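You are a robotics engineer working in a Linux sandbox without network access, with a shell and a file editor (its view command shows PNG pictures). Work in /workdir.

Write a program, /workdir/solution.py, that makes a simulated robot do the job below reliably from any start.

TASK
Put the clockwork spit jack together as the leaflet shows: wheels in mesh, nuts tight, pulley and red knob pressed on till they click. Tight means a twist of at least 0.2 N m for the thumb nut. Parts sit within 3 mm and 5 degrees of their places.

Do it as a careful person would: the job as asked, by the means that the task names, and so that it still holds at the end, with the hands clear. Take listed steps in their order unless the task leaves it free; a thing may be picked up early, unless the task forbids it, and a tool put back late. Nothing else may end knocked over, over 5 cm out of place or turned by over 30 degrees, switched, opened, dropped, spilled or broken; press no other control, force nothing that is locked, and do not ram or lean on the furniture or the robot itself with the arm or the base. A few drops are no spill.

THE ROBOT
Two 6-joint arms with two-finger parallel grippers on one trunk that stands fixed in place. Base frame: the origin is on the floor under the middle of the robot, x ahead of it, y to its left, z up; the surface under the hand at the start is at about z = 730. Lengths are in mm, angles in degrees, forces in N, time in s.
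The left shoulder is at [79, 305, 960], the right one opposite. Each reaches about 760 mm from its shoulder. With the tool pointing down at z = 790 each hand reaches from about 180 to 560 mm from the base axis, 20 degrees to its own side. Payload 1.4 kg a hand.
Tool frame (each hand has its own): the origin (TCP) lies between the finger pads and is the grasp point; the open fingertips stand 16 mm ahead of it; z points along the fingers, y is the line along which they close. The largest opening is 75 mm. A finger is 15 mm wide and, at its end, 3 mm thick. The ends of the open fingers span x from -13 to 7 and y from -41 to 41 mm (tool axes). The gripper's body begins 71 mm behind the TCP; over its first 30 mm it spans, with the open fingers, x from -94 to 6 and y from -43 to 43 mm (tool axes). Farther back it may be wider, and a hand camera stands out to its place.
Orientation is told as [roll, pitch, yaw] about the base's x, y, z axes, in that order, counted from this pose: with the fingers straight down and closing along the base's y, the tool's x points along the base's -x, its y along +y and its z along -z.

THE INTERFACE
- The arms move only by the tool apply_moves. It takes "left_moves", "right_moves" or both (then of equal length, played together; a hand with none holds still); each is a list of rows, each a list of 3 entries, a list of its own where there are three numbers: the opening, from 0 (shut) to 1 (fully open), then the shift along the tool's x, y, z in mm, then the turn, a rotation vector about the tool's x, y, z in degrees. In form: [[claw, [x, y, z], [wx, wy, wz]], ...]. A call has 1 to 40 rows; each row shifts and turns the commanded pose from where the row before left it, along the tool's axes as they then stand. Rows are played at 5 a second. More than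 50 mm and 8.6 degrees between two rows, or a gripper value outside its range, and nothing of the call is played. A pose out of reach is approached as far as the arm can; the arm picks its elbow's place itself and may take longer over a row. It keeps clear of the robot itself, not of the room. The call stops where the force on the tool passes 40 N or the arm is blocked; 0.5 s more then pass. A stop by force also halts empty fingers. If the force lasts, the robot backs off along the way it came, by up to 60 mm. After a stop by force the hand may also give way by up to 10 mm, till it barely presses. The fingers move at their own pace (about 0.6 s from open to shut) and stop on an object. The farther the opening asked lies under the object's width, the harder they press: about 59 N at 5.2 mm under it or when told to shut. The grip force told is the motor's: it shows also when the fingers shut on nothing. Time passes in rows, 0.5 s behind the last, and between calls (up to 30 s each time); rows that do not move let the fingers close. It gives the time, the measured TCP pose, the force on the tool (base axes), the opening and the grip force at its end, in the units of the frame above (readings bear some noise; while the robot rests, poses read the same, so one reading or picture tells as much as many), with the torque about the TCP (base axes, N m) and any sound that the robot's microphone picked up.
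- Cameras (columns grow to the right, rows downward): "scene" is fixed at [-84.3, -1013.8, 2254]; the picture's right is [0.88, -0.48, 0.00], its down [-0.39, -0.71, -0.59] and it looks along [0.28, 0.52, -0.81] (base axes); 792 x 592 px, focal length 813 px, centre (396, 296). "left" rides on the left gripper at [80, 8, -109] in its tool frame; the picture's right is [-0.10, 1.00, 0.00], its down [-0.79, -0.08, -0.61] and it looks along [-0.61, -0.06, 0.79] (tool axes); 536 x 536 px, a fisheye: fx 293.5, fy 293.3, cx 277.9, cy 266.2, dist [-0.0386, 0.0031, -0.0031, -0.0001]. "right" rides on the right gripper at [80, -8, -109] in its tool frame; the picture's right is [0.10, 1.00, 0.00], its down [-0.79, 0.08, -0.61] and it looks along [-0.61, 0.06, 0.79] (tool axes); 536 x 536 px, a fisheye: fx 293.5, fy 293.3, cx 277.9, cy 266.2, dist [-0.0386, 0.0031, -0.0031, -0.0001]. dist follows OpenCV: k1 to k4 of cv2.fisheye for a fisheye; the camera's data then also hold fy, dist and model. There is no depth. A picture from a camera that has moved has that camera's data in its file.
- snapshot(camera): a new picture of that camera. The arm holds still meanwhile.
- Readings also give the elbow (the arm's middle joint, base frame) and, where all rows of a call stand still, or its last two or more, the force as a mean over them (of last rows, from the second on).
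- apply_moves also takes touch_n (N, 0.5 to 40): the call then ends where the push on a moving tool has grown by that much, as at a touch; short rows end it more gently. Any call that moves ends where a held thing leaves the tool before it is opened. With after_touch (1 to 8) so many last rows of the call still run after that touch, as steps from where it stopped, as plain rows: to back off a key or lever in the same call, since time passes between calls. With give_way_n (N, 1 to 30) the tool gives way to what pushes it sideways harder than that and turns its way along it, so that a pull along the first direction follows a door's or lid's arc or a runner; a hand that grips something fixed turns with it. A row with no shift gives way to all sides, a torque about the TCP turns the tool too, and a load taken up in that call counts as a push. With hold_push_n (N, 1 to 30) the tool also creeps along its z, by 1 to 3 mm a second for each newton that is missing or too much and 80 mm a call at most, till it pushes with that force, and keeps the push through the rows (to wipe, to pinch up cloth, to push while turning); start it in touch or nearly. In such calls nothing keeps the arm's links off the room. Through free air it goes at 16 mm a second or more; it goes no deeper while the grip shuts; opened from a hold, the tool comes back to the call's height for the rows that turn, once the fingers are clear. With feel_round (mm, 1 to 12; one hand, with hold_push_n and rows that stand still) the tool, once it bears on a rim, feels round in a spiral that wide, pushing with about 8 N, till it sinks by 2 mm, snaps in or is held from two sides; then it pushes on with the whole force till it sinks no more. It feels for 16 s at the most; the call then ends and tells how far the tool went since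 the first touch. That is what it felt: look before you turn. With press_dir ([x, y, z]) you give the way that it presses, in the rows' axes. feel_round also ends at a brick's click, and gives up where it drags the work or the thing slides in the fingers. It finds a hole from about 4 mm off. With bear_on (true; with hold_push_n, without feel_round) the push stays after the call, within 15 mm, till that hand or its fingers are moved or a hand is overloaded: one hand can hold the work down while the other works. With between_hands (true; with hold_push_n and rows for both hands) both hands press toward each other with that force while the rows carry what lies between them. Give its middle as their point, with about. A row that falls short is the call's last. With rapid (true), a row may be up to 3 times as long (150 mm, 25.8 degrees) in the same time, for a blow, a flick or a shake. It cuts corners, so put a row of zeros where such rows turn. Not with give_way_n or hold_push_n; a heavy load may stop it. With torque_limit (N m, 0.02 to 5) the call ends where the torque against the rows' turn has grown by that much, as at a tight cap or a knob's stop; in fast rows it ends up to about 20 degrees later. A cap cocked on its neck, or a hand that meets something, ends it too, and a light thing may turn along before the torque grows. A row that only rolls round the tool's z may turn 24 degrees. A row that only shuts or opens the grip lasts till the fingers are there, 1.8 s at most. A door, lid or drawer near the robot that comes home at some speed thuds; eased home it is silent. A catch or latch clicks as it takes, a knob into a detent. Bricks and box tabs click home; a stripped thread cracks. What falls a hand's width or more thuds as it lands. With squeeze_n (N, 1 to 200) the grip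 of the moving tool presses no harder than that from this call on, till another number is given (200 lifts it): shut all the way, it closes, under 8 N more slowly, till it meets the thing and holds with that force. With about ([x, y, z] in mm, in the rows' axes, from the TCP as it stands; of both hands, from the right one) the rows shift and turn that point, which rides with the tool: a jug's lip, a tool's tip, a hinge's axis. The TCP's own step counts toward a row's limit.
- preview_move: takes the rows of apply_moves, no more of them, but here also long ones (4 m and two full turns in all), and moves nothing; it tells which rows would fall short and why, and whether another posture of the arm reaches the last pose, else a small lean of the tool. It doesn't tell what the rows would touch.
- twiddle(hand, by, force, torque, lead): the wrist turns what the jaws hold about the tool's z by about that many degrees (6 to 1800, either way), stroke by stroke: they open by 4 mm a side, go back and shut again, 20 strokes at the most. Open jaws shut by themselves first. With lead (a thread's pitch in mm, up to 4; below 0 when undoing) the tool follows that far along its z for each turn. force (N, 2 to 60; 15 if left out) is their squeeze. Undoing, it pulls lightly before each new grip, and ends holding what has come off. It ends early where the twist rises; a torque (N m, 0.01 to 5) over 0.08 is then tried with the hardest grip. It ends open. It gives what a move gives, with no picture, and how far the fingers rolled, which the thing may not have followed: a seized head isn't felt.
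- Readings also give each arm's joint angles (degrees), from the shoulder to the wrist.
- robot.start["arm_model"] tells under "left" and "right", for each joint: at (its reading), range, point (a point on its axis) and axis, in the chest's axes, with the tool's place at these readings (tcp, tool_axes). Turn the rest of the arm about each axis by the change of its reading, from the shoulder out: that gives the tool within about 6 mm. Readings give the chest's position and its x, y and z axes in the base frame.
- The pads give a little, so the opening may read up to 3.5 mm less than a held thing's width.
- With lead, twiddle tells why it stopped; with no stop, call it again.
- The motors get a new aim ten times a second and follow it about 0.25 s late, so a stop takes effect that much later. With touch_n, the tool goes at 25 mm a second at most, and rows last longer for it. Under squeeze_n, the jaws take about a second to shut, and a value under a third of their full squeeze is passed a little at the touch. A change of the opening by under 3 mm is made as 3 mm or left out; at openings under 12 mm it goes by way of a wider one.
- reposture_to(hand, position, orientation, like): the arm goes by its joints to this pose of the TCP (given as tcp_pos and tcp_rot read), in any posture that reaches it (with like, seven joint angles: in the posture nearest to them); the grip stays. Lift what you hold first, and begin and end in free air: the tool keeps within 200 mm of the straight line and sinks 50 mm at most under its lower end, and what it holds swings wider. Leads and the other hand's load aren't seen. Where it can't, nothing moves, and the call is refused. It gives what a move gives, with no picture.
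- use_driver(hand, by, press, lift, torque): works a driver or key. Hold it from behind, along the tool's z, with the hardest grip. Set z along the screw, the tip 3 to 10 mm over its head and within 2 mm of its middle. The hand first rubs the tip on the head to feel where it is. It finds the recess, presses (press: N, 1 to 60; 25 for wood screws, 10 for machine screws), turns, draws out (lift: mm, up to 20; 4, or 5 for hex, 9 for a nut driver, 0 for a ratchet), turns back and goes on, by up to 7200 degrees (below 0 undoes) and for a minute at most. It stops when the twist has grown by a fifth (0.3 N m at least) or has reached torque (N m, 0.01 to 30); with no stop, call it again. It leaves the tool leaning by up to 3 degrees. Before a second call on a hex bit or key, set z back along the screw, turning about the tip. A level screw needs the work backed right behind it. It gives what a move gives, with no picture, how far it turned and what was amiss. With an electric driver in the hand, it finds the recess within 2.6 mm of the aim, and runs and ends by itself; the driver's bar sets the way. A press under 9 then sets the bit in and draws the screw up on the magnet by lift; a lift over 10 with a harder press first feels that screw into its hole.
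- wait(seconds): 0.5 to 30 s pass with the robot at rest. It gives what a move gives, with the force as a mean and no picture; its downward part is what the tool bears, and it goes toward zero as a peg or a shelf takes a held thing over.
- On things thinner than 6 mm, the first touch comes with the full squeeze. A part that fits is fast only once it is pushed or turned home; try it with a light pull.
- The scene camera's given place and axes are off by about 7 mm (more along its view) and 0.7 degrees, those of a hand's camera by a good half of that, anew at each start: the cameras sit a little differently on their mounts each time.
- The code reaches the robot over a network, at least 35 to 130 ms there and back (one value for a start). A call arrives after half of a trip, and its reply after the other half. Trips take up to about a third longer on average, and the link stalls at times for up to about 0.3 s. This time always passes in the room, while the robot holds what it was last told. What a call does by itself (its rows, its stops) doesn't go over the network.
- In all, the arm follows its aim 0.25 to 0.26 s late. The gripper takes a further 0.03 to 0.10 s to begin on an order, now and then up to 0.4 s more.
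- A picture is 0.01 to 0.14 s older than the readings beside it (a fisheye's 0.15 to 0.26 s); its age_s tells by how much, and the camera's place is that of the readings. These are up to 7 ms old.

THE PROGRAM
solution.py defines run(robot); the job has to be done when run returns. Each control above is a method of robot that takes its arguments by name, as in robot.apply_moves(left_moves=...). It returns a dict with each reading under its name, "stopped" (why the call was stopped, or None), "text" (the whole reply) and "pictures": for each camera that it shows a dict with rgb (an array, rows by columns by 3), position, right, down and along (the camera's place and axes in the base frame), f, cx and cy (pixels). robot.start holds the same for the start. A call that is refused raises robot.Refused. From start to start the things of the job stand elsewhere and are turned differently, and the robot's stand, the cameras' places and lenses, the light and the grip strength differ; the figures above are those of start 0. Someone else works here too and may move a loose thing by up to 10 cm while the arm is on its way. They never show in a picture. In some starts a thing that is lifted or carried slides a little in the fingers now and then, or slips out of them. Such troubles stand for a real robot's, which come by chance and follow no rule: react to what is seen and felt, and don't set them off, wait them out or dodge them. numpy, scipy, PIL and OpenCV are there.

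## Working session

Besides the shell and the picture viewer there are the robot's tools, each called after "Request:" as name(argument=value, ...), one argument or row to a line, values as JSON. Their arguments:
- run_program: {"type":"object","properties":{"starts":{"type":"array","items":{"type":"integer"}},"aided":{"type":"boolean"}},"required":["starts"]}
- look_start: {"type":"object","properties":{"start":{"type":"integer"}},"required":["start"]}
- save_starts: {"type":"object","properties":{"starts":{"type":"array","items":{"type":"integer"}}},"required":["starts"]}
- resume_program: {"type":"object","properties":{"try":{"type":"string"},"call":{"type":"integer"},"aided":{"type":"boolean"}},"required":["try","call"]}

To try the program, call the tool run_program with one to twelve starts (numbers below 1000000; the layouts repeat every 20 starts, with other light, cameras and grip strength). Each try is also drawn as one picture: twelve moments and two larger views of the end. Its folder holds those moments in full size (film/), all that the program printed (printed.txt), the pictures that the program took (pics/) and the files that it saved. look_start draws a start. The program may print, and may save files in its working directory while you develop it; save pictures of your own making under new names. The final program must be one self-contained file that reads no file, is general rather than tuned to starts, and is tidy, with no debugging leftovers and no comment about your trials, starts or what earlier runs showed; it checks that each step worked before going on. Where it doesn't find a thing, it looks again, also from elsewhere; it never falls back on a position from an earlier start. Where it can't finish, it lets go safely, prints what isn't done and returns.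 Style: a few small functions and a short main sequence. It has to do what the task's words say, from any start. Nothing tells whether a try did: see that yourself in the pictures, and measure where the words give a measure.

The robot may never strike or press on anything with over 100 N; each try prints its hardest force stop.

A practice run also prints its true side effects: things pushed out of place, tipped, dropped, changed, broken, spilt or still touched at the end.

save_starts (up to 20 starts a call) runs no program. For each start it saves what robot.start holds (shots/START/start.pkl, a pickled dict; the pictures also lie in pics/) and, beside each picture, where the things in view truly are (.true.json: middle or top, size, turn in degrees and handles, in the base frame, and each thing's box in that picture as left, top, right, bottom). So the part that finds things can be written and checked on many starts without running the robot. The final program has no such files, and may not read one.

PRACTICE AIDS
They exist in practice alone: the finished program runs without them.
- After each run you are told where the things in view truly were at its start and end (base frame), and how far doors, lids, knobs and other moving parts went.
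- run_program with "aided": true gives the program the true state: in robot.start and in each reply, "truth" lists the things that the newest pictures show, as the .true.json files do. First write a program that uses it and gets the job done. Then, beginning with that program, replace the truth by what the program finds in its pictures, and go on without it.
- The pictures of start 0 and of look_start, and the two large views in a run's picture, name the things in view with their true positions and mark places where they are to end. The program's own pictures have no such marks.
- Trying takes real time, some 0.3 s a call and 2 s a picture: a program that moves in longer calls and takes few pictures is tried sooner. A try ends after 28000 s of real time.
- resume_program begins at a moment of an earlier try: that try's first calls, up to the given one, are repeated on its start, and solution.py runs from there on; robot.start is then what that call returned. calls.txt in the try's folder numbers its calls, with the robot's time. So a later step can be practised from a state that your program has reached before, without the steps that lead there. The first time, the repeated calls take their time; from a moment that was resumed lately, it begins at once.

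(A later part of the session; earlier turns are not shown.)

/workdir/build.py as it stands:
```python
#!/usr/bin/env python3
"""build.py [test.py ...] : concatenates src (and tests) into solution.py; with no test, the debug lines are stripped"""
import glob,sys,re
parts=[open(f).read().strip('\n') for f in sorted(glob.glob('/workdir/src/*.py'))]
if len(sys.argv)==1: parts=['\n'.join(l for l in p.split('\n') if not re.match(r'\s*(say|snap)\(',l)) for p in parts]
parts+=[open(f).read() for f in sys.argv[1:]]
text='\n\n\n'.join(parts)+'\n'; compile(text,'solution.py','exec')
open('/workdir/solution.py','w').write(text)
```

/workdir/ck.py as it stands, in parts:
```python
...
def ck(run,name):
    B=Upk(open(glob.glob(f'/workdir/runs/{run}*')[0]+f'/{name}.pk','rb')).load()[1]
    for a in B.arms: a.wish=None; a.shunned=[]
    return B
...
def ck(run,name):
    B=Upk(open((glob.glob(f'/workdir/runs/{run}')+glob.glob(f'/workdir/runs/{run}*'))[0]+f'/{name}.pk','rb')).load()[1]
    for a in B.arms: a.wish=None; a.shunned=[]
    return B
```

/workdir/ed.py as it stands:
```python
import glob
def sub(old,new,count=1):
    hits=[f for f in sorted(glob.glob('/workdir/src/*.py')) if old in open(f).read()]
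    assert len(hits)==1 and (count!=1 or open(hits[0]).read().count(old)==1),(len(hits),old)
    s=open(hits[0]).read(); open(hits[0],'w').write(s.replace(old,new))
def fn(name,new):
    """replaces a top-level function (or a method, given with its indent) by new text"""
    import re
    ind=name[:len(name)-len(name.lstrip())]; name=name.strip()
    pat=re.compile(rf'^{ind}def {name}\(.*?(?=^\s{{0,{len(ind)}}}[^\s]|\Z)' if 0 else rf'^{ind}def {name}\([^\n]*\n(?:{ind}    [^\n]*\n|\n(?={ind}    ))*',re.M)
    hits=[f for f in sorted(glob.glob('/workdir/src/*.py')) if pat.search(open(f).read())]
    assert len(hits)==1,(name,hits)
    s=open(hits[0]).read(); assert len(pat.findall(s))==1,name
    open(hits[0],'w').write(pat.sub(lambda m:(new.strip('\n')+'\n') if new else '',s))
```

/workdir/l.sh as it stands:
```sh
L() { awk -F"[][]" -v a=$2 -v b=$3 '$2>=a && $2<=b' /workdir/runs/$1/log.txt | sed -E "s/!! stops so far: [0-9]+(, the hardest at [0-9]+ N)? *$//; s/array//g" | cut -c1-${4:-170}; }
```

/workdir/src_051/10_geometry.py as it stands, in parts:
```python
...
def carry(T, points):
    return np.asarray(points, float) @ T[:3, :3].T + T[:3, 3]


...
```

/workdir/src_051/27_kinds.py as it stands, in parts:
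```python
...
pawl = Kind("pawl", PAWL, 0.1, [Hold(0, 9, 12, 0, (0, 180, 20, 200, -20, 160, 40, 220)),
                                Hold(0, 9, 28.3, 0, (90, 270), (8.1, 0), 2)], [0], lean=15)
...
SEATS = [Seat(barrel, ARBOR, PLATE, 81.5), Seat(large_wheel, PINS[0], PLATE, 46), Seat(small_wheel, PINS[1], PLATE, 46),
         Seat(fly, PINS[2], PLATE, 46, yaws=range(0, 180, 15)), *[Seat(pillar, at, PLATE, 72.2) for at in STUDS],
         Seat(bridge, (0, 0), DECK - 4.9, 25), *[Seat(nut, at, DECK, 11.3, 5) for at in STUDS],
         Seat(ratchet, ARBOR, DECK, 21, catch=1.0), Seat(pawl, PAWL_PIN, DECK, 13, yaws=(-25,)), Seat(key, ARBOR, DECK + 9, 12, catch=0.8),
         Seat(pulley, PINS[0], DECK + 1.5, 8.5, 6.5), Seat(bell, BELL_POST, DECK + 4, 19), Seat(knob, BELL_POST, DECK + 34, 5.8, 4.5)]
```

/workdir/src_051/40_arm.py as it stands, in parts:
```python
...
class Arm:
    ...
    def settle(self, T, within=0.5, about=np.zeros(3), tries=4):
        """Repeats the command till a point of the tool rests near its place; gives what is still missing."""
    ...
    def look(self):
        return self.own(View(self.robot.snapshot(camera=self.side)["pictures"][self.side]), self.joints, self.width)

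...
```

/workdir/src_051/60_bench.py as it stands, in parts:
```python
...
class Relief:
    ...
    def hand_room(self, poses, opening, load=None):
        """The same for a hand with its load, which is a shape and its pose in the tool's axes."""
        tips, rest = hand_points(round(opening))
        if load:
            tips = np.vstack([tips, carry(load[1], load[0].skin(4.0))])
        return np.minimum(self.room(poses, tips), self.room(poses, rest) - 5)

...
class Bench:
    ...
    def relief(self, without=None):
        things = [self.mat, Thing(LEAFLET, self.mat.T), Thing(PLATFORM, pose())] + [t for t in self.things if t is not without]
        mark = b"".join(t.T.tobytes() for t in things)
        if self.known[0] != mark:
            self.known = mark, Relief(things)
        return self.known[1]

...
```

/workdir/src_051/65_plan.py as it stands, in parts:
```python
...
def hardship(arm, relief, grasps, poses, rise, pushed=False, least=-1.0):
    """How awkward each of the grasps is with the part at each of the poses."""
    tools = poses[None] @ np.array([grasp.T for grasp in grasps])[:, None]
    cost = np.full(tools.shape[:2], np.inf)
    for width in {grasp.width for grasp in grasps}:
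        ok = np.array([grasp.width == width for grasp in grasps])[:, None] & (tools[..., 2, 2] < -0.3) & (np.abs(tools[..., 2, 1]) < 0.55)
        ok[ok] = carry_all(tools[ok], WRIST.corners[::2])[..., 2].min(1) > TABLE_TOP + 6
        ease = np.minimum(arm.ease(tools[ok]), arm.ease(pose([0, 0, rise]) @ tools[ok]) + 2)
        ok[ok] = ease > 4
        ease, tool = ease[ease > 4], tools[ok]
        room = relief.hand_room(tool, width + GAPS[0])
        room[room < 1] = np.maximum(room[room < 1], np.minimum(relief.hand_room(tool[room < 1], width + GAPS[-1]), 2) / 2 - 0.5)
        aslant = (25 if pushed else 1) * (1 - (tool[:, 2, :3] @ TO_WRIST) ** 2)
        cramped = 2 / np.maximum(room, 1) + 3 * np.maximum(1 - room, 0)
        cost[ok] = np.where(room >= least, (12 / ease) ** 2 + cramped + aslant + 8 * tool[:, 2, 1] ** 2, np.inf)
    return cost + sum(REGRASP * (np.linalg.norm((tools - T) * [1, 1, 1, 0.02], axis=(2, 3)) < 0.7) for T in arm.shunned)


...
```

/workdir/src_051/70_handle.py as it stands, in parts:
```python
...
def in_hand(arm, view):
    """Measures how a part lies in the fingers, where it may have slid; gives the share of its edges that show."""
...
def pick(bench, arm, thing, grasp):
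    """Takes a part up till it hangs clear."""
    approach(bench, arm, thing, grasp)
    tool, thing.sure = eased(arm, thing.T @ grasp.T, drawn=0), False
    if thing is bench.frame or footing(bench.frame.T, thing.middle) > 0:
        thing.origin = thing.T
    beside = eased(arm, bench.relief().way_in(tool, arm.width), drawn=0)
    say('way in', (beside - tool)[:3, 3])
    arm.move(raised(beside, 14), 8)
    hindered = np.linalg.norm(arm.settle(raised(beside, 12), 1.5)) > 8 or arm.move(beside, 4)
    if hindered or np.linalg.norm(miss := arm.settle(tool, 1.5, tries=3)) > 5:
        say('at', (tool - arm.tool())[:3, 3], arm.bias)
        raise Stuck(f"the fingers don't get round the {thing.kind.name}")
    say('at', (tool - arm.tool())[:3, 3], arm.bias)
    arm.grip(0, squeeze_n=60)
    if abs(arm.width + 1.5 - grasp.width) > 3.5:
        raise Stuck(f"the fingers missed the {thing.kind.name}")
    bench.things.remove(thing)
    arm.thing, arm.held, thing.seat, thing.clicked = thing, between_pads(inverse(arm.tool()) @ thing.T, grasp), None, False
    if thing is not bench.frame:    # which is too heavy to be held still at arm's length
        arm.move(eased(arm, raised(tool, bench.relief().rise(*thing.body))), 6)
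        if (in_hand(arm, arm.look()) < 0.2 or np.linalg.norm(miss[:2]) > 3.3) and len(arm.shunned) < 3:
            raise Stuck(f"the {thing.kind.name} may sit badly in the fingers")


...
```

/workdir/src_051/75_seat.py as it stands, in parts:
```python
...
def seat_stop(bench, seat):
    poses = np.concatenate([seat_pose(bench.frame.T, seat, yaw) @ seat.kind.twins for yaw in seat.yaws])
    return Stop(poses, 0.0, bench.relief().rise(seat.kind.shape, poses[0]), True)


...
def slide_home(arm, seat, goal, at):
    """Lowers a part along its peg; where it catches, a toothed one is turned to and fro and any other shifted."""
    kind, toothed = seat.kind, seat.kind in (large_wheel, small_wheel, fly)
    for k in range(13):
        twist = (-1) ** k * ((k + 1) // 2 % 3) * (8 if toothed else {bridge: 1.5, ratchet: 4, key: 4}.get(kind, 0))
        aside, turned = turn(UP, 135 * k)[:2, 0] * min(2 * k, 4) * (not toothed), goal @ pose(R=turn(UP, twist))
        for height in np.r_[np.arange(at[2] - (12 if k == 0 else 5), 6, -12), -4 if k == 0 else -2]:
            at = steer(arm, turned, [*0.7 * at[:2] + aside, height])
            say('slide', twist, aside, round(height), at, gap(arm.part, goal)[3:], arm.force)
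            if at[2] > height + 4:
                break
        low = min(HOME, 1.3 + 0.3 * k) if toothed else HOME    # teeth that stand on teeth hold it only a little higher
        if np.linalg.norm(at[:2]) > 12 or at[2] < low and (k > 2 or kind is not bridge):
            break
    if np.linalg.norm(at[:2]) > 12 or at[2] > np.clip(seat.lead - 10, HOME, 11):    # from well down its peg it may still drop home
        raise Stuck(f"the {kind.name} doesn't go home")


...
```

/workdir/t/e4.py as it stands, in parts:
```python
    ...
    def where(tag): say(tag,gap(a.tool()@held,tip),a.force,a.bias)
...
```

```bash
cd /workdir && for f in runs/04[235679]_*/log.txt runs/05[01]_*/log.txt; do awk -v f=$(basename $(dirname $f)) '/===== s12/{on=1} /===== s13/{on=0} on&&/approach pawl/{match($0,/\] (12|28.3) /); w=substr($0,RSTART+2,RLENGTH-3); s=s" | w"w} on&&/## next True/{c=$5} on&&/## next False/{s=s" stage"} on&&/## end/{s=s" cost "c" end"; for(i=4;i<=NF;i++) s=s" "$i} on&&/TROUBLE/{s=s" T:"$6$7$8} END{print f,s}' $f; done | cut -c1-200
```

```text
042_start0  | w12 cost 5.3 end [-0.7 -0.9 -1.7 0.2 0.3 -0.1]
042_start2  | w12 cost 2.0 end [-0.4 0.8 -0.4 0.3 0.2 -0. ]
042_start3  | w12 cost 2.1 end [-0.7 -1.4 -0.9 0.3 0.2 -0. ]
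042_start5  | w12 T:isoutof | w12 T:isoutof | w28.3 stage | w12 cost 5.8 end [ 0.7 -0.3 0.1 -0. 0.1 0. ]
042_start8  | w12 stage | w12 cost 5.2 end [-0. 0.6 0.3 0. 0. -0. ]
042_start9  | w12 cost 2.1 end [ 0.5 -0.3 -0.9 0.1 -0.2 -0.1]
043_start24  | w12 cost 7.5 end [ 1.1 -0.5 0. -0.1 -0.1 -0. ]
043_start27  | w12 cost 1.1 end [ 0.6 -0.1 -0.8 -0.1 -0.1 -0. ]
043_start31  | w12 T:don'tgetround | w12 cost 2.3 end [ 0.5 0.2 -0.1 0.2 0. -0. ]
043_start34  | w12 cost 1.1 end [-0. 0.5 -0.5 0.2 -0.1 -0.1]
043_start38  | w12 cost 3.7 end [-0.3 1.9 0.1 0. -0. -0. ]
043_start39  | w12 cost 3.3 end [ 0.7 -0.5 -0.2 0. 0.1 -0. ]
045_start21  | w28.3 cost 5.1 end [ 0.2 -1.3 5.8 0.2 -0.2 -0.3]
045_start26 
045_start30  | w12 stage | w12 cost 5.4 end [ 0.4 0.5 0.6 -0.1 -0. 0.1]
045_start32  | w12 cost 2.2 end [ 1. -1.2 -0.6 0.1 0.1 0. ]
045_start33  | w12 cost 6.9 end [ 0.2 0.3 0.9 -0. -0.1 -0. ]
045_start51  | w12 T:don'tgetround | w12 cost 1.7 end [ 0.8 -0.1 0.2 0.3 0.1 -0.1]
046_start23  | w12 cost 2.3 end [-0.5 -1. -0.4 0. 0.2 -0.2]
046_start25  | w12 stage | w12 cost 6.2 end [ 0.7 0.2 0.9 -0.1 -0.2 0. ]
046_start35  | w T:isn'twhereit T:isn'twhereit | w12 cost 1.4 end [-0.9 -1.4 -0.8 -0.2 -0.2 -0.1]
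046_start36  | w12 T:hasslippedout | w12 cost 2.1 end [0.2 0.5 1. 0.2 0.2 0. ] T:sitstoohigh cost 1.5 end [ 0.8 1.1 0.2 0. -0.1 0. ]
046_start37  | w12 cost 6.5 end [ 0.5 -0.2 0.1 0.2 0.1 0. ]
046_start46  | w12 cost 4.3 end [ 0.6 -0.3 -0.1 0. 0. 0. ]
047_start20  | w12 T:hasslippedout | w12 cost 9.3 end [-0.3 -1.4 -1.5 -0.2 -0. 0. ]
047_start22  | w12 cost 2.1 end [ 0.3 -0.3 -0.9 -0.2 -0.3 0. ]
047_start28  | w28.3 cost 2.2 end [ 1. -0. 4.3 -0.1 -0.2 0.1]
047_start29  | w12 cost 4.1 end [-0.2 -0.9 -0.8 -0.1 0.1 -0.1]
047_start44  | w12 cost 5.9 end [ 0.9 -0.1 0.4 0.1 0. 0.2]
047_start54  | w12 cost 5.0 end [-0.7 1. 0.1 -0.1 -0. -0.1]
049_start40  | w12 cost 3.0 end [ 0.1 -0.2 -1.2 0.1 0.1 -0. ]
049_start42  | w12 cost 1.9 end [-0.5 0.3 -0.9 0.3 0.3 -0.1]
049_start43  | w12 cost 3.0 end [ 1. -0.6 0.2 -0.7 0.7 -0.1]
049_start47  | w12 cost 7.0 end [-0.4 -0.3 -0. -0.1 -0. 0. ]
049_start58  | w12 cost 2.9 end [ 0.2 1. 0.2 0.1 -0.1 0.1]
049_start59  | w12 cost 5.1 end [-0. -1. -0.5 -0.1 0.2 0.1]
050_start41 
050_start45  | w12 cost 5.9 end [ 0.9 -0. 0.1 -0.4 -0.3 0. ]
050_start49  | w12 cost 1.9 end [ 0.5 -0.2 -0.2 -0. -0.2 -0. ]
050_start66  | w T:isn'twhereit T:isn'twhereit | w12 cost 2.6 end [-0.4 0. 0.3 -0. -0. 0.1]
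050_start71  | w12 T:don'tgetround | w12 cost 1.1 end [ 0.9 -4.9 6. -0.1 -0.8 0.1] T:isn'tonits T:isn'twhereit T:isn'twhereit T:isn'twhereit T:isn'twhereit | w T:isn'twhereit T:isn'twhereit
050_start74  | w12 cost 3.6 end [-0.4 0.8 0.3 0.2 -0.1 0.2]
051_start48  | w28.3 T:doesn'tgohome stage | w12 cost 5.1 end [-0.2 0.1 -0.4 -0.3 0.2 -0. ]
051_start50  | w12 stage | w12 cost 1.2 end [ 0.2 1. 0.2 -0. 0.1 -0. ]
051_start52  | w12 cost 5.6 end [ 0.9 -0.2 -0.1 -0.1 -0. 0. ]
051_start53  | w12 cost 2.1 end [ 0.8 0.2 0.5 0. -0.2 -0. ]
051_start61  | w12 cost 6.4 end [ 0.7 -0.1 0.2 -0.3 0.2 -0. ]
051_start91  | w12 T:maysitbadly stage | w12 cost 6.5 end [-0.1 -0.3 0.3 -0.1 -0. -0.2]
```

```bash
cd /workdir && cat dry.py; cat > _t.py <<'EOF'
from ih import *
for run in ('051_start48','047_start28','045_start21','051_start52'):
    B=ck(run,'s12'); th=[t for t in B.things if t.kind is pawl][0]; rel=B.relief(th); stop=seat_stop(B,SEATS[12])
    for w in (12,28.3):
        G=[g for g in pawl.grasps if g.width==w]; tools=np.array([stop.poses[0]@g.T for g in G])
        c=np.min([hardship(a,rel,G,stop.poses,stop.rise,True)[:,0] for a in B.arms],0); ok=np.isfinite(c)
        print(run,w,ok.sum(),np.unique(rel.hand_room(tools[ok],w).round(),return_counts=True))
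EOF
python3 _t.py
```

```text
"""planner dry run on stored stock"""
from dev import *
import dev,time,sys
def dry(n):
    A,V,F,M,th=cached(n); B=Bench.__new__(Bench); B.arms=list(A.values()); B.mat=Thing(MAT_SHAPE,M); B.frame=Thing(FRAME,F,frame); B.known=(None,None); B.lost={}; B.in_vain=0
    B.things=[B.frame]+[Thing(K[k].shape,T,K[k]) for k,T in pickle.load(open(f'v/S{n}.pkl','rb')) if k!='frame']
    for t in B.things: t.T=raised(t.T,max(0,TABLE_TOP-carry(t.T,t.shape.corners)[:,2].min()))
    out=[]; t0=time.time()
    def fetch(choose,goal):
        txt=''
        for it in range(5):
            thing=choose(); tilt=round(angle_between(thing.T[:3,2],UP))
            arm,grasp,stops=plan(B,thing,goal)
            c=hardship(arm,B.relief(),[grasp],thing.T[None],25)[0,0]
            B.things.remove(thing); arm.thing,arm.held,arm.width=thing,inverse(grasp.T),grasp.width-1
            stop,end=next_stop(B,arm,stops); c2=hardship(arm,B.relief(),[grasp],end[None],stop.rise,stop.final)[0,0]
            txt+=f"T{tilt}{arm.side[0]}:{c:.0f}/{c2:.0f}{'^'*int(not stop.final and end[2,3]>790)} "
            arm.thing=None; thing.T=end if stop.final or not upright(end,thing.kind.lean+1) else level(end,carry(end,thing.shape.corners)[:,2].min()); B.things.append(thing)
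            if stop is goal:
                if it or c+c2>5: out.append(thing.kind.name+' '+txt)
                return thing
        raise Stuck('no end '+txt)
    site=choose_site(B); out.append(f'site {site[:2,3]}')
    try:
        while thing:=in_the_way(B,site):
            stops=list(rests(B,thing,free_spots(B,thing),False))
            aside=Stop(np.concatenate([s.poses for s in stops]),np.concatenate([s.extra for s in stops]),25,False)
            out.append('aside '+thing.kind.name); fetch(lambda:thing,aside)
        yaws = np.arange(0, 360, 15); poses = np.array([site @ pose(R=turn(UP, yaw)) for yaw in yaws])
        free = (B.relief(B.frame).room(poses, FRAME.skin(6.0)) > 4) | (yaws % 180 == 0)
        goal = Stop(poses[free], np.where(yaws % 180, 3 * REGRASP + np.abs(wrap(yaws, 180)) / 10, yaws / 90)[free], 45, False)
        for _ in range(3):
            if min(frame.apart(B.frame.T, T) @ np.array([1, 4]) for T in poses[::12]) > 40: fetch(lambda:B.frame,goal); out.append(f'yaw {heading(B.frame.T[:3,0]):.0f}')
    except Stuck as e: out.append('STUCK '+str(e)); B.frame.T=site
    for seat in SEATS:
        try:
            thing=fetch(lambda:part_for(B,seat),seat_stop(B,seat)); thing.seat=seat
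            if seat.kind is nut:
                L=max(len(sweep(B,a,thing)) for a in B.arms)
                if L<20: out.append(f'sweep {L}')
        except Stuck as e:
            out.append('STUCK '+str(e))
            for a in B.arms: a.thing=None
    print(n,f'{time.time()-t0:.0f}s',' | '.join(out),flush=True)
for n in map(int,sys.argv[1:]): dry(n)
051_start48 12 163 (array([-1.,  0.,  1.,  2.], dtype=float32), array([ 13,  17,  21, 112]))
051_start48 28.3 23 (array([-7., -6., -5., -2., -1.,  0.], dtype=float32), array([7, 1, 8, 3, 2, 2]))
047_start28 12 172 (array([-4., -2., -1.,  0.,  1.,  2.], dtype=float32), array([  1,   1,  11,  13,  20, 126]))
047_start28 28.3 26 (array([-7., -5., -4., -2., -1.,  0.], dtype=float32), array([8, 7, 1, 4, 4, 2]))
045_start21 12 169 (array([-1.,  0.,  1.,  2.], dtype=float32), array([ 15,  14,  21, 119]))
045_start21 28.3 19 (array([-7., -6., -5., -2., -1.,  0.], dtype=float32), array([7, 1, 6, 2, 1, 2]))
051_start52 12 155 (array([-1., -0.,  1.,  2.], dtype=float32), array([ 11,  20,  18, 106]))
051_start52 28.3 24 (array([-7., -6., -5., -4., -2., -1.,  0.], dtype=float32), array([6, 1, 6, 1, 3, 5, 2]))
```

```bash
cd /workdir && export OMP_NUM_THREADS=1 OPENBLAS_NUM_THREADS=1; (python3 dry.py 0 1 2 3 4 5 6 7 8 9 > v/dryA0.txt 2>&1 & python3 dry.py 10 11 12 13 14 15 16 17 18 19 > v/dryA1.txt 2>&1; wait); cat > _e.py <<'EOF'
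from ed import *
sub('''        aslant = (25 if pushed else 1)''','''        room = np.minimum(room, relief.hand_room(tool, width) + 1 if pushed else np.inf)    # on the jack, shut fingers need room too
        aslant = (25 if pushed else 1)''')
sub('''if hindered or np.linalg.norm(miss := arm.settle(tool, 1.5, tries=3)) > 5:''','''if hindered or np.linalg.norm(arm.settle(tool, 1.5, tries=3)) > 5:''')
sub('''        if (in_hand(arm, arm.look()) < 0.2 or np.linalg.norm(miss[:2]) > 3.3) and len(arm.shunned) < 3:''','''        if (in_hand(arm, arm.look()) < 0.2 or abs(carry(arm.held, grasp.T[:3, 3])[0]) > 6) and len(arm.shunned) < 3:''')
EOF
python3 _e.py;  (python3 dry.py 0 1 2 3 4 5 6 7 8 9 > v/dryB0.txt 2>&1 & python3 dry.py 10 11 12 13 14 15 16 17 18 19 > v/dryB1.txt 2>&1; wait); python3 - <<'EOF'
A=(open('/workdir/v/dryA0.txt').read()+open('/workdir/v/dryA1.txt').read()).strip().split('\n'); B=(open('/workdir/v/dryB0.txt').read()+open('/workdir/v/dryB1.txt').read()).strip().split('\n')
for a,b in zip(A,B):
    n=a.split()[0]; a=a.split(' | ')[1:]; b=b.split(' | ')[1:]
    print(n,[x for x in a if x not in b],'->',[x for x in b if x not in a])
print([l for l in B if 'STUCK' in l])
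EOF
```

```text
0 ['pillar T88l:1/1 T88l:1/1 T0l:0/0 '] -> ['pillar T88l:1/1 T88l:1/1 T0l:0/1 ']
1 ['pillar T88l:2/2 T0l:0/1 ', 'bridge T0r:2/6 '] -> ['pillar T88l:2/1 T0l:1/1 ', 'bridge T0r:2/7 ', 'pawl T0l:1/7 ']
2 ['thumb nut T25l:1/1 T0l:1/0 '] -> ['spring barrel T0l:1/5 ', 'thumb nut T25l:1/1 T0l:1/1 ']
3 ['pillar T89l:1/1 T89l:3/1 T0l:0/0 '] -> ['pillar T89l:1/1 T89l:3/1 T0l:0/1 ']
4 ['fly T81l:2/6 T0l:0/0 ', 'pillar T88l:1/1 T88l:1/1 T90l:2/1 T0l:0/0 '] -> ['spring barrel T0l:1/5 ', 'fly T81l:2/6 T0r:1/0 ', 'pillar T88l:1/1 T88l:1/1 T90l:2/1 T0l:1/1 ']
5 [] -> []
6 [] -> []
7 ['spring barrel T0l:1/6 '] -> ['spring barrel T0l:1/0 T0l:0/2 ']
8 ['bridge T0r:2/4 ', 'pawl T0r:1/5 '] -> ['spring barrel T0l:1/5 ', 'bridge T0r:2/5 ', 'pawl T0r:1/7 ']
9 ['pillar T89l:1/2 T0l:0/0 '] -> ['pillar T89l:1/2 T0l:0/1 ']
10 ['spring barrel T0l:2/3 ', 'bridge T0r:2/4 '] -> ['spring barrel T0l:1/1 T0r:0/2 ', 'bridge T0r:2/5 ']
11 ['pawl T15l:2/5 '] -> ['spring barrel T0l:1/5 ', 'pawl T15l:8/3 ']
12 [] -> []
13 [] -> []
14 [] -> []
15 [] -> ['spring barrel T0l:2/3 ']
16 [] -> []
17 [] -> []
18 [] -> []
19 [] -> []
[]
```

```bash
cd /workdir && export OMP_NUM_THREADS=1 OPENBLAS_NUM_THREADS=1; cat > _e.py <<'EOF'
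from ed import *
sub('''        room = np.minimum(room, relief.hand_room(tool, width) + 1 if pushed else np.inf)    # on the jack, shut fingers need room too
''','''        free = (room >= least) & (not pushed or relief.hand_room(tool, width) >= least)    # on the jack, shut fingers need room too
''')
sub('''np.where(room >= least, (12 / ease)''','''np.where(free, (12 / ease)''')
sub('''        for height in np.r_[np.arange(at[2] - (12 if k == 0 else 5), 6, -12), -4 if k == 0 else -2]:''','''        for height in np.r_[np.arange((was := at[2]) - (12 if k == 0 else 5), 6, -12), -4 if k == 0 else -2]:''')
sub('''(k > 2 or kind is not bridge):''','''(kind is not bridge or k > 2 and was - at[2] < 0.7):''')
EOF
python3 _e.py;  (python3 dry.py 0 1 2 3 4 5 6 7 8 9 > v/dryB0.txt 2>&1 & python3 dry.py 10 11 12 13 14 15 16 17 18 19 > v/dryB1.txt 2>&1; wait); python3 - <<'EOF'
A=(open('/workdir/v/dryA0.txt').read()+open('/workdir/v/dryA1.txt').read()).strip().split('\n'); B=(open('/workdir/v/dryB0.txt').read()+open('/workdir/v/dryB1.txt').read()).strip().split('\n')
for a,b in zip(A,B):
    n=a.split()[0]; a=a.split(' | ')[1:]; b=b.split(' | ')[1:]
    if a!=b: print(n,[x for x in a if x not in b],'->',[x for x in b if x not in a])
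print([l for l in B if 'STUCK' in l])
EOF
cat > _t.py <<'EOF'
import re,glob,numpy as np
for f in sorted(glob.glob('/workdir/runs/051_*/log.txt')):
    for l in open(f):
        if '## in hand' in l and 'SLID' in l: print(f[18:25],l.strip()[:150])
EOF
python3 _t.py; for f in runs/04[79]_*/log.txt runs/05[01]_*/log.txt; do awk '/===== s7/{on=1} /===== s8/{on=0} on&&/## slide/{gsub(/[][]/," "); s=s" "$10} END{print s}' $f; done
```

```text
0 [] -> ['spring barrel T0l:1/inf ']
1 [] -> ['spring barrel T0l:1/inf ', 'pawl T0l:1/7 ']
2 [] -> ['spring barrel T0l:1/inf ']
4 ['pillar T88l:1/1 T88l:1/1 T90l:2/1 T0l:0/0 '] -> ['spring barrel T0l:1/inf ', 'pillar T88l:1/1 T88l:1/1 T90l:2/1 T0l:1/inf ']
6 [] -> ['pillar T0l:0/inf ']
7 ['spring barrel T0l:1/6 '] -> ['spring barrel T0l:1/inf ']
8 ['pawl T0r:1/5 '] -> ['spring barrel T0l:1/inf ', 'pawl T0r:1/7 ']
9 [] -> ['pillar T0l:0/inf ']
10 ['spring barrel T0l:2/3 '] -> ['spring barrel T0l:1/inf ']
11 ['pawl T15l:2/5 '] -> ['spring barrel T0l:1/inf ', 'pawl T15l:8/3 ']
12 [] -> ['spring barrel T0l:1/inf ']
13 [] -> ['spring barrel T0l:1/inf ']
14 [] -> ['spring barrel T0l:1/inf ']
16 [] -> ['pillar T0l:0/inf ']
17 [] -> ['spring barrel T0l:1/inf ']
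18 [] -> ['spring barrel T0l:1/inf ']
19 [] -> ['spring barrel T0l:1/inf ']
[]
start52 [168] ## in hand (0.54, 103, array([-0.3,  0. ,  0.4,  0. , -0.4,  0. ])) (0.8, 112, array([ 1.8,  0.1, -1.7, -0.1,  6.2,  0.1])) SLID
start53 [388] ## in hand (0.25, 379, array([-0.9,  0.9,  3.3, -0.4,  0.7,  0.8])) (0.43, 555, array([ 2. ,  0.1, 10. , -0.5, -3.3,  0.2])) SLID
start53 [1102] ## in hand (0.38, 42, array([ 0.1, -0.3,  0.2, -0.2, -0. , -1. ])) (0.54, 73, array([-2.8, -0.1, -0.9, -0.4, -1.1, -1. ])) SLID
start91 [806] ## in hand (0.18, 3, array([ 0.7,  0.1,  0.1, -0. , -0.1,  0.1])) (0.44, 31, array([-5.9, -0.3, -0. ,  0.1,  0.1,  0.2])) SLID
start91 [981] ## in hand (0.27, 164, array([-3.7,  0.4, -0.1, -0.2, -3.8,  0.2])) (0.79, 177, array([-3.1,  0.3, -2.3, -0.2,  0.3,  0.1])) SLID
 17.9 18.1 14.6 6.8 6.7 2.4
 0.4 0.4 0.2 0.7
 4.1 2.9 4.4 3.5 3.2 2.3
 5.8 5.9 5.2 3.4 1.9
 -0.3 -0.3 0.4 0.1
 5.4 5.3 4.5 5.4 1.6
 1.7 1.8 1.9 2.
 5.5 5.6 5. 5.5 1.3
 17.5 17.2 14.1 6.5 2.1
 4.4 -0.4 -0.3 -0.7
 15.6 15.1 16. 10.8 3.8 -0.6
 5.4 5.4 4.9 5.4 2.1
 -2.5 -2.9 -2. -2.2
 -0.1 0.3 0.3 0.6
 14.8 14.8 14.5 15.1 13.7 3.7 3.6 3.3 2.2 4. 1.2 -0.4 -0.7
 4.5 4.4 3.3 4.1 1.7
 -1. -0.6 -0.1 -1.1
 1.9 2. 2.4 2.4
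 10.1 9. 8.3 5.3 4.7 3.8 4.2 2.5 4.3 3.8 4.3 4.2 3.7 0.4
 0.6 0.6 2.1 1.1
 6.5 6.5 5.6 2.5
 -0. -0.2 -0.1 -0.1
 -1.2 -0.6 -1. -1.2
 4. 4.1 4.2 3. 3.2 1.
```

```bash
cd /workdir && export OMP_NUM_THREADS=1 OPENBLAS_NUM_THREADS=1; cat > _e.py <<'EOF'
from ed import *
sub('''relief.hand_room(tool, width) >= least)''','''relief.hand_room(tool, width) > -3.5)''')
EOF
python3 _e.py;  (python3 dry.py 0 1 2 3 4 5 6 7 8 9 > v/dryB0.txt 2>&1 & python3 dry.py 10 11 12 13 14 15 16 17 18 19 > v/dryB1.txt 2>&1; wait); python3 - <<'EOF'
A=(open('/workdir/v/dryA0.txt').read()+open('/workdir/v/dryA1.txt').read()).strip().split('\n'); B=(open('/workdir/v/dryB0.txt').read()+open('/workdir/v/dryB1.txt').read()).strip().split('\n')
for a,b in zip(A,B):
    n=a.split()[0]; a=a.split(' | ')[1:]; b=b.split(' | ')[1:]
    if a!=b: print(n,[x for x in a if x not in b],'->',[x for x in b if x not in a])
print([l for l in B if 'STUCK' in l])
EOF
python3 build.py && python3 lint.py; . ./l.sh; L 051_start61 179 190 170; L 051_start53 585 612 150
```

```text
1 [] -> ['pawl T0l:1/7 ']
8 ['pawl T0r:1/5 '] -> ['pawl T0r:1/7 ']
11 ['pawl T15l:2/5 '] -> ['pawl T15l:8/3 ']
[]
lines 2094 longest [140, 140, 140, 140, 140] over 140: 0 longest fn [(22, 'unload'), (24, 'get_bearings'), (24, 'tap_in'), (27, 'calibrate'), (27, 'route'), (30, 'screw_down')]
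[179] ## jack 0.73 [-1.2 -0.7 -0.2 -0.2  0.  -0.1]
[179] ## height spring barrel 1 [(0.41, -0.2), (0.38, 0.4), (0.25, 5.2), (0.22, 8.1), (0.15, 11.9)] [ 0.3 -0.4 -0.2 -0.3 -0.1  0.5]
[179] ## ===== s1 clock 447.3 cpu 104 MB 440 09:34
[179] ## plan large wheel 0 cost 1.6 0.3 1
[180] l 0 anchor [315.3, 28.8, 830.0] F [-0.6, -0.4, -0.9] M [-0.01, 0.01, -0.01] w 30.5 0.0 
[181] l 40  [531.5, 422.0, 896.8] F [-1.1, 0.3, 0.4] M [0.0, -0.03, -0.05] w 30.5 0.0 
[182] l 23  [465.7, 639.6, 828.8] F [-3.4, -3.3, 0.2] M [0.04, -0.02, -0.01] w 30.5 0.1 
[183] ## approach large wheel left 177 [ 1.6  0.7 -0.4  0.   0.1 -0. ] 15.6 [-1.3  0.  51.9] [ 0.2  0.  -1. ]
[183] ## way in [0. 0. 0.]
[184] l 4  [473.4, 635.4, 801.1] F [0.0, -0.9, 0.9] M [-0.02, 0.01, 0.02] w 30.5 0.0 
[185] l 2  [468.3, 637.4, 794.7] F [3.2, 1.2, -1.1] M [-0.02, 0.0, 0.09] w 30.5 0.1 
[186] l 2  [473.1, 641.8, 806.9] F [-0.5, -0.4, -0.7] M [0.0, -0.01, 0.0] w 30.5 0.1 
[187] l 2  [467.0, 636.7, 788.7] F [2.7, 1.3, 0.3] M [0.01, 0.0, 0.02] w 30.5 0.1 
[188] l 2  [474.6, 641.8, 809.0] F [2.0, 1.8, 0.8] M [0.04, 0.0, 0.02] w 30.5 0.0 
[188] ## at [ -2.7  -2.8 -20.2] [ 0.1  0.1 -0.7  0.4 -0.1  0. ]
[188] ## TROUBLE the fingers don't get round the large wheel
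[189] l 1  [477.2, 642.7, 815.6] F [-3.6, -3.0, -0.2] M [-0.02, -0.05, 0.02] w 30.5 0.1 
[190] l 1  [476.3, 642.3, 812.3] F [1.2, 0.5, -0.3] M [-0.04, 0.02, -0.01] w 46.5 0.1 
[585] l 1  [312.8, 125.4, 826.4] F [-0.5, -0.8, 0.1] M [0.03, -0.02, 0.01] w 35.3 0.0 
[586] l 12  [311.8, 124.9, 829.9] F [1.6, -0.4, -1.2] M [-0.01, -0.01, -0.04] w 35.3 0.0 
[587] l 1 {'squeeze_n': 25} [312.7, 124.6, 829.6] F [1.9, 1.3, 1.0] M [0.01, 0.06, 0.0] w 25.1 21.0 
[588] l 31 {'torque_limit': 0.15} [311.3, 123.6, 827.0] F [0.5, -1.4, 0.3] M [-0.04, 0.05, 0.23] w 25.1 24.6 
[588] ## stroke 2096 240 None [1.6 2.5 0.3] [ 0.5 -1.4  0.3] 0.23
[589] l 1  [311.4, 123.9, 826.7] F [-1.1, -0.8, 0.6] M [0.07, 0.02, -0.01] w 25.1 24.5 
[590] l 1  [311.4, 124.0, 826.7] F [0.2, -0.5, -0.3] M [0.0, 0.06, 0.0] w 35.0 0.1 
[591] l 32  [311.3, 125.3, 828.2] F [1.4, -0.6, -0.4] M [0.01, 0.0, -0.03] w 35.0 0.0 
[592] l 2  [312.4, 127.8, 826.4] F [-0.4, 1.8, 1.2] M [0.02, -0.01, 0.0] w 35.0 0.0 
[593] l 2  [310.9, 125.6, 828.3] F [-0.9, -0.3, -1.3] M [0.02, 0.01, 0.0] w 35.0 0.1 
[594] l 1 {'squeeze_n': 25} [312.5, 123.4, 829.9] F [-1.6, 0.0, 0.9] M [-0.04, -0.06, 0.0] w 24.8 21.5 
[595] l 31 {'torque_limit': 0.15} [298.8, 115.4, 826.0] F [-2.8, -2.8, 0.6] M [0.02, 0.01, 0.04] w 14.9 5.0 
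[595] ## stroke 2336 240 None [-10.2  -6.   -0.3] [-2.8 -2.8  0.6] 0.05
[596] l 1  [293.6, 112.6, 824.5] F [-0.9, -0.3, -0.4] M [-0.03, 0.01, 0.01] w 0.0 44.5 !! stopped in row 1 (left hand): the held thing left the tool; 
[597] l 0 anchor [293.4, 112.2, 824.5] F [0.2, -0.1, -0.1] M [-0.02, 0.0, 0.0] w 0.0 44.6 
[598] l 1  [293.5, 112.4, 824.5] F [0.5, -1.0, 0.6] M [0.04, 0.0, 0.01] w 35.0 0.1 
[599] l 31  [313.4, 122.4, 828.8] F [2.1, 0.0, 0.1] M [0.03, 0.04, -0.02] w 35.0 0.1 
[600] l 2  [312.9, 125.1, 830.0] F [0.9, -1.3, -0.3] M [-0.03, 0.0, -0.05] w 35.0 0.0 
[601] l 1 {'squeeze_n': 60} [313.4, 125.8, 830.0] F [0.6, -0.5, -0.5] M [-0.01, -0.05, -0.02] w 24.8 57.6 
[602] l 1  [313.8, 126.8, 829.0] F [-2.5, -0.3, 3.0] M [0.08, -0.21, 0.25] w 24.4 57.7 
[603] l 1  [312.8, 125.1, 828.6] F [-2.9, 2.3, 2.5] M [-0.02, -0.07, 0.24] w 24.4 58.0 
[604] l 1  [312.8, 125.2, 828.6] F [-1.2, 2.3, 1.5] M [-0.03, 0.14, 0.29] w 24.1 57.7 
[605] l 1  [312.8, 125.0, 828.5] F [-1.6, 1.2, 1.9] M [-0.04, -0.05, 0.39] w 24.1 58.2 
[606] l 1  [312.9, 124.9, 828.3] F [-2.3, 2.7, 3.0] M [-0.05, -0.18, 0.44] w 24.1 58.5 
[606] ## tighten [0.25, 0.25, 0.29, 0.39, 0.44]
[607] l 1  [313.1, 125.4, 828.7] F [0.0, 0.9, -0.4] M [-0.11, -0.03, -0.01] w 24.1 57.6 
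[608] l 1  [313.2, 125.5, 828.6] F [0.1, 0.8, 0.9] M [-0.02, 0.01, 0.01] w 35.0 0.1 
[609] l 6  [312.9, 126.7, 858.7] F [-0.4, -0.2, -1.0] M [-0.03, -0.01, -0.01] w 35.0 0.1 
[610] ## jack 0.64 [ 0.6  0.1  1.9 -0.  -0.3  0.2]
[610] ## height thumb nut 1 [(0.4, -1.2), (0.2, 0.9), (0.18, 6.1), (0.18, 9.0), (0.15, 12.1)] [-0.1 -0.3 -1.2 -0.  -0.2  0.6]
[610] ## ===== s9 clock 1264.4 cpu 115 MB 422 09:43
[611] l 0 anchor [313.0, 126.6, 858.7] F [-0.3, 0.3, -1.0] M [-0.02, -0.01, 0.0] w 35.0 0.1 
[612] l 35  [313.3, 464.5, 930.2] F [1.5, -0.2, -2.0] M [0.0, 0.0, 0.03] w 35.0 0.0 
```

```bash
cd /workdir && cat > _t.py <<'EOF'
import pickle,glob,numpy as np
np.set_printoptions(precision=2,suppress=True,linewidth=200)
def load(d):
    out=[]
    with open(d+'/arm.pk','rb') as f:
        while True:
            try: out.append(pickle.load(f))
            except EOFError: return out
for d in sorted(glob.glob('/workdir/runs/05[01]_*')):
    R=load(d)
    for side in ('left','right'):
        E=[[] for _ in range(6)]
        for n,s,free,st,q0,j0,lead0,bias0,aim0,path,L,aim,lead,q,j,th,F,M in R:
            if s!=side or not free or st or L!=2 or np.abs(path[0]-path[1]).max()>0: continue
            w=path[-1]-j0
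            for k in range(6):
                if abs(w[k])>0.12: E[k].append((path[-1]-j)[k]*np.sign(w[k]))
        print(d[-11:],side[0],len(E[0]),np.array([np.mean(e) for e in E]),np.array([np.std(e) for e in E]))
for n,s,free,st,q0,j0,lead0,bias0,aim0,path,L,aim,lead,q,j,th,F,M in load('/workdir/runs/051_start61'):
    if 182<=n<=189: print(n,'want',path[-1]-j0,'miss',path[-1]-j,'aim-q',aim-q,q.round())
EOF
python3 _t.py
```

```text
050_start41 l 16 [ 0.06 -0.03 -0.02 -0.12 -0.   -0.02] [0.09 0.26 0.38 0.26 0.08 0.07]
050_start41 r 0 [ nan 0.15 0.08 0.05 0.09 0.07] [ nan 0.14 0.69 0.44 0.05 0.07]
050_start45 l 16 [ 0.02  0.05  0.03 -0.06 -0.01  0.1 ] [0.16 0.4  0.57 0.36 0.12 0.09]
050_start45 r 18 [ 0.06  0.02 -0.02 -0.12 -0.06 -0.06] [0.12 0.18 0.22 0.27 0.14 0.15]
050_start49 l 23 [-0.    0.03 -0.02 -0.18 -0.11 -0.11] [0.17 0.19 0.21 0.22 0.08 0.15]
050_start49 r 10 [ 0.04  0.02  0.01 -0.16  0.03  0.03] [0.09 0.24 0.31 0.27 0.1  0.12]
050_start66 l 31 [-0.   -0.05 -0.02 -0.14  0.02 -0.04] [0.16 0.34 0.59 0.44 0.13 0.17]
050_start66 r 9 [ 0.01 -0.04  0.11  0.   -0.    0.03] [0.12 0.2  0.17 0.22 0.06 0.18]
050_start71 l 20 [ 0.06  0.1  -0.01  0.1   0.   -0.07] [0.16 0.35 0.55 0.57 0.09 0.13]
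050_start71 r 12 [ 0.02 -0.05  0.02 -0.01  0.1  -0.1 ] [0.12 0.21 0.4  0.23 0.19 0.17]
050_start74 l 28 [-0.04 -0.1   0.02 -0.06 -0.09 -0.01] [0.22 0.24 0.31 0.3  0.11 0.19]
050_start74 r 25 [ 0.    0.01  0.09 -0.13 -0.06 -0.02] [0.12 0.24 0.36 0.27 0.12 0.14]
051_start48 l 31 [-0.01 -0.08  0.09 -0.18  0.07 -0.12] [0.21 0.18 0.23 0.22 0.1  0.15]
051_start48 r 26 [ 0.05  0.08  0.08 -0.12  0.07 -0.05] [0.12 0.2  0.34 0.24 0.17 0.12]
051_start50 l 45 [-0.03 -0.08  0.07 -0.06 -0.07 -0.04] [0.21 0.34 0.46 0.29 0.08 0.13]
051_start50 r 32 [ 0.05  0.01  0.05 -0.03  0.04  0.  ] [0.17 0.24 0.43 0.37 0.12 0.19]
051_start52 l 16 [ 0.08  0.02  0.1  -0.09 -0.01  0.02] [0.12 0.21 0.26 0.23 0.16 0.13]
051_start52 r 6 [ 0.07  0.04  0.05 -0.    0.02 -0.07] [0.07 0.21 0.24 0.25 0.1  0.14]
051_start53 l 45 [-0.02 -0.09 -0.   -0.13 -0.07 -0.02] [0.19 0.23 0.28 0.29 0.13 0.16]
051_start53 r 10 [-0.03  0.07  0.12 -0.05  0.08 -0.01] [0.16 0.18 0.31 0.27 0.08 0.16]
051_start61 l 25 [-0.05 -0.05 -0.05 -0.09 -0.03  0.03] [0.18 0.22 0.44 0.27 0.13 0.1 ]
051_start61 r 15 [ 0.08 -0.01  0.07 -0.03 -0.04 -0.06] [0.1  0.18 0.16 0.27 0.15 0.19]
051_start91 l 8 [ 0.04  0.04  0.09  0.06  0.   -0.01] [0.09 0.19 0.28 0.43 0.12 0.1 ]
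051_start91 r 9 [ 0.09  0.12  0.05 -0.01 -0.01 -0.07] [0.08 0.18 0.37 0.29 0.2  0.13]
182 want [-86.83  40.69 -72.57  34.83   6.78  34.88] miss [ 0.21  0.42 -1.51  0.8  -0.31 -0.11] aim-q [-0.14  1.46 -1.96  1.22  0.06  0.26] [-40.  66.  37.  65.  98.  39.]
184 want [ 0.28  1.83  2.65 -4.73 -0.22 -0.05] miss [-0.08 -0.53  0.97 -0.86  0.06 -0.05] aim-q [ 0.29  0.68  0.82 -0.86 -0.39 -0.07] [-40.  68.  39.  61.  97.  39.]
185 want [-0.08 -0.45  1.27 -1.24  0.06 -0.05] miss [ 0.   -0.28 -0.69  0.07  0.06  0.  ] aim-q [-0.26 -1.29 -0.85  0.07  0.14 -0.26] [-40.  68.  41.  60.  97.  39.]
186 want [ 0.   -0.28 -0.69  0.07  0.06  0.  ] miss [ 0.02  0.26  0.91 -0.46  0.06  0.04] aim-q [-0.21 -0.87 -0.42  0.22  0.3  -0.2 ] [-40.  67.  39.  61.  98.  39.]
187 want [ 0.02  0.26  0.91 -0.46  0.06  0.04] miss [ 0.02 -0.36 -1.69  0.95 -0.01  0.04] aim-q [ 0.08  0.85 -1.76  0.79  0.28  0.12] [-40.  68.  42.  59.  98.  39.]
188 want [ 0.02 -0.36 -1.69  0.95 -0.01  0.04] miss [ 0.02  0.36  1.17 -0.53 -0.01  0.04] aim-q [ 0.19 -0.81 -0.47  0.43  0.22  0.28] [-40.  67.  39.  61.  98.  39.]
189 want [0. 0. 0. 0. 0. 0.] miss [ 0.    0.32  0.8  -0.42  0.   -0.  ] aim-q [ 0.08  0.46  0.08 -0.03 -0.04 -0.01] [-40.  67.  38.  61.  98.  39.]
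numpy/_core/fromnumeric.py:3860: RuntimeWarning: Mean of empty slice.
  return _methods._mean(a, axis=axis, dtype=dtype,
numpy/_core/_methods.py:144: RuntimeWarning: invalid value encountered in scalar divide
  ret = ret.dtype.type(ret / rcount)
numpy/_core/_methods.py:222: RuntimeWarning: Degrees of freedom <= 0 for slice
  ret = _var(a, axis=axis, dtype=dtype, out=out, ddof=ddof,
numpy/_core/_methods.py:180: RuntimeWarning: invalid value encountered in divide
  arrmean = um.true_divide(arrmean, div, out=arrmean,
numpy/_core/_methods.py:214: RuntimeWarning: invalid value encountered in scalar divide
  ret = ret.dtype.type(ret / rcount)
```

```bash
cd /workdir && rm -rf src_052 && cp -r src src_052; python3 build.py t/common.py; df -h /workdir | tail -1
```

```text
/dev/vda        252G   11G   71G  13% /
```

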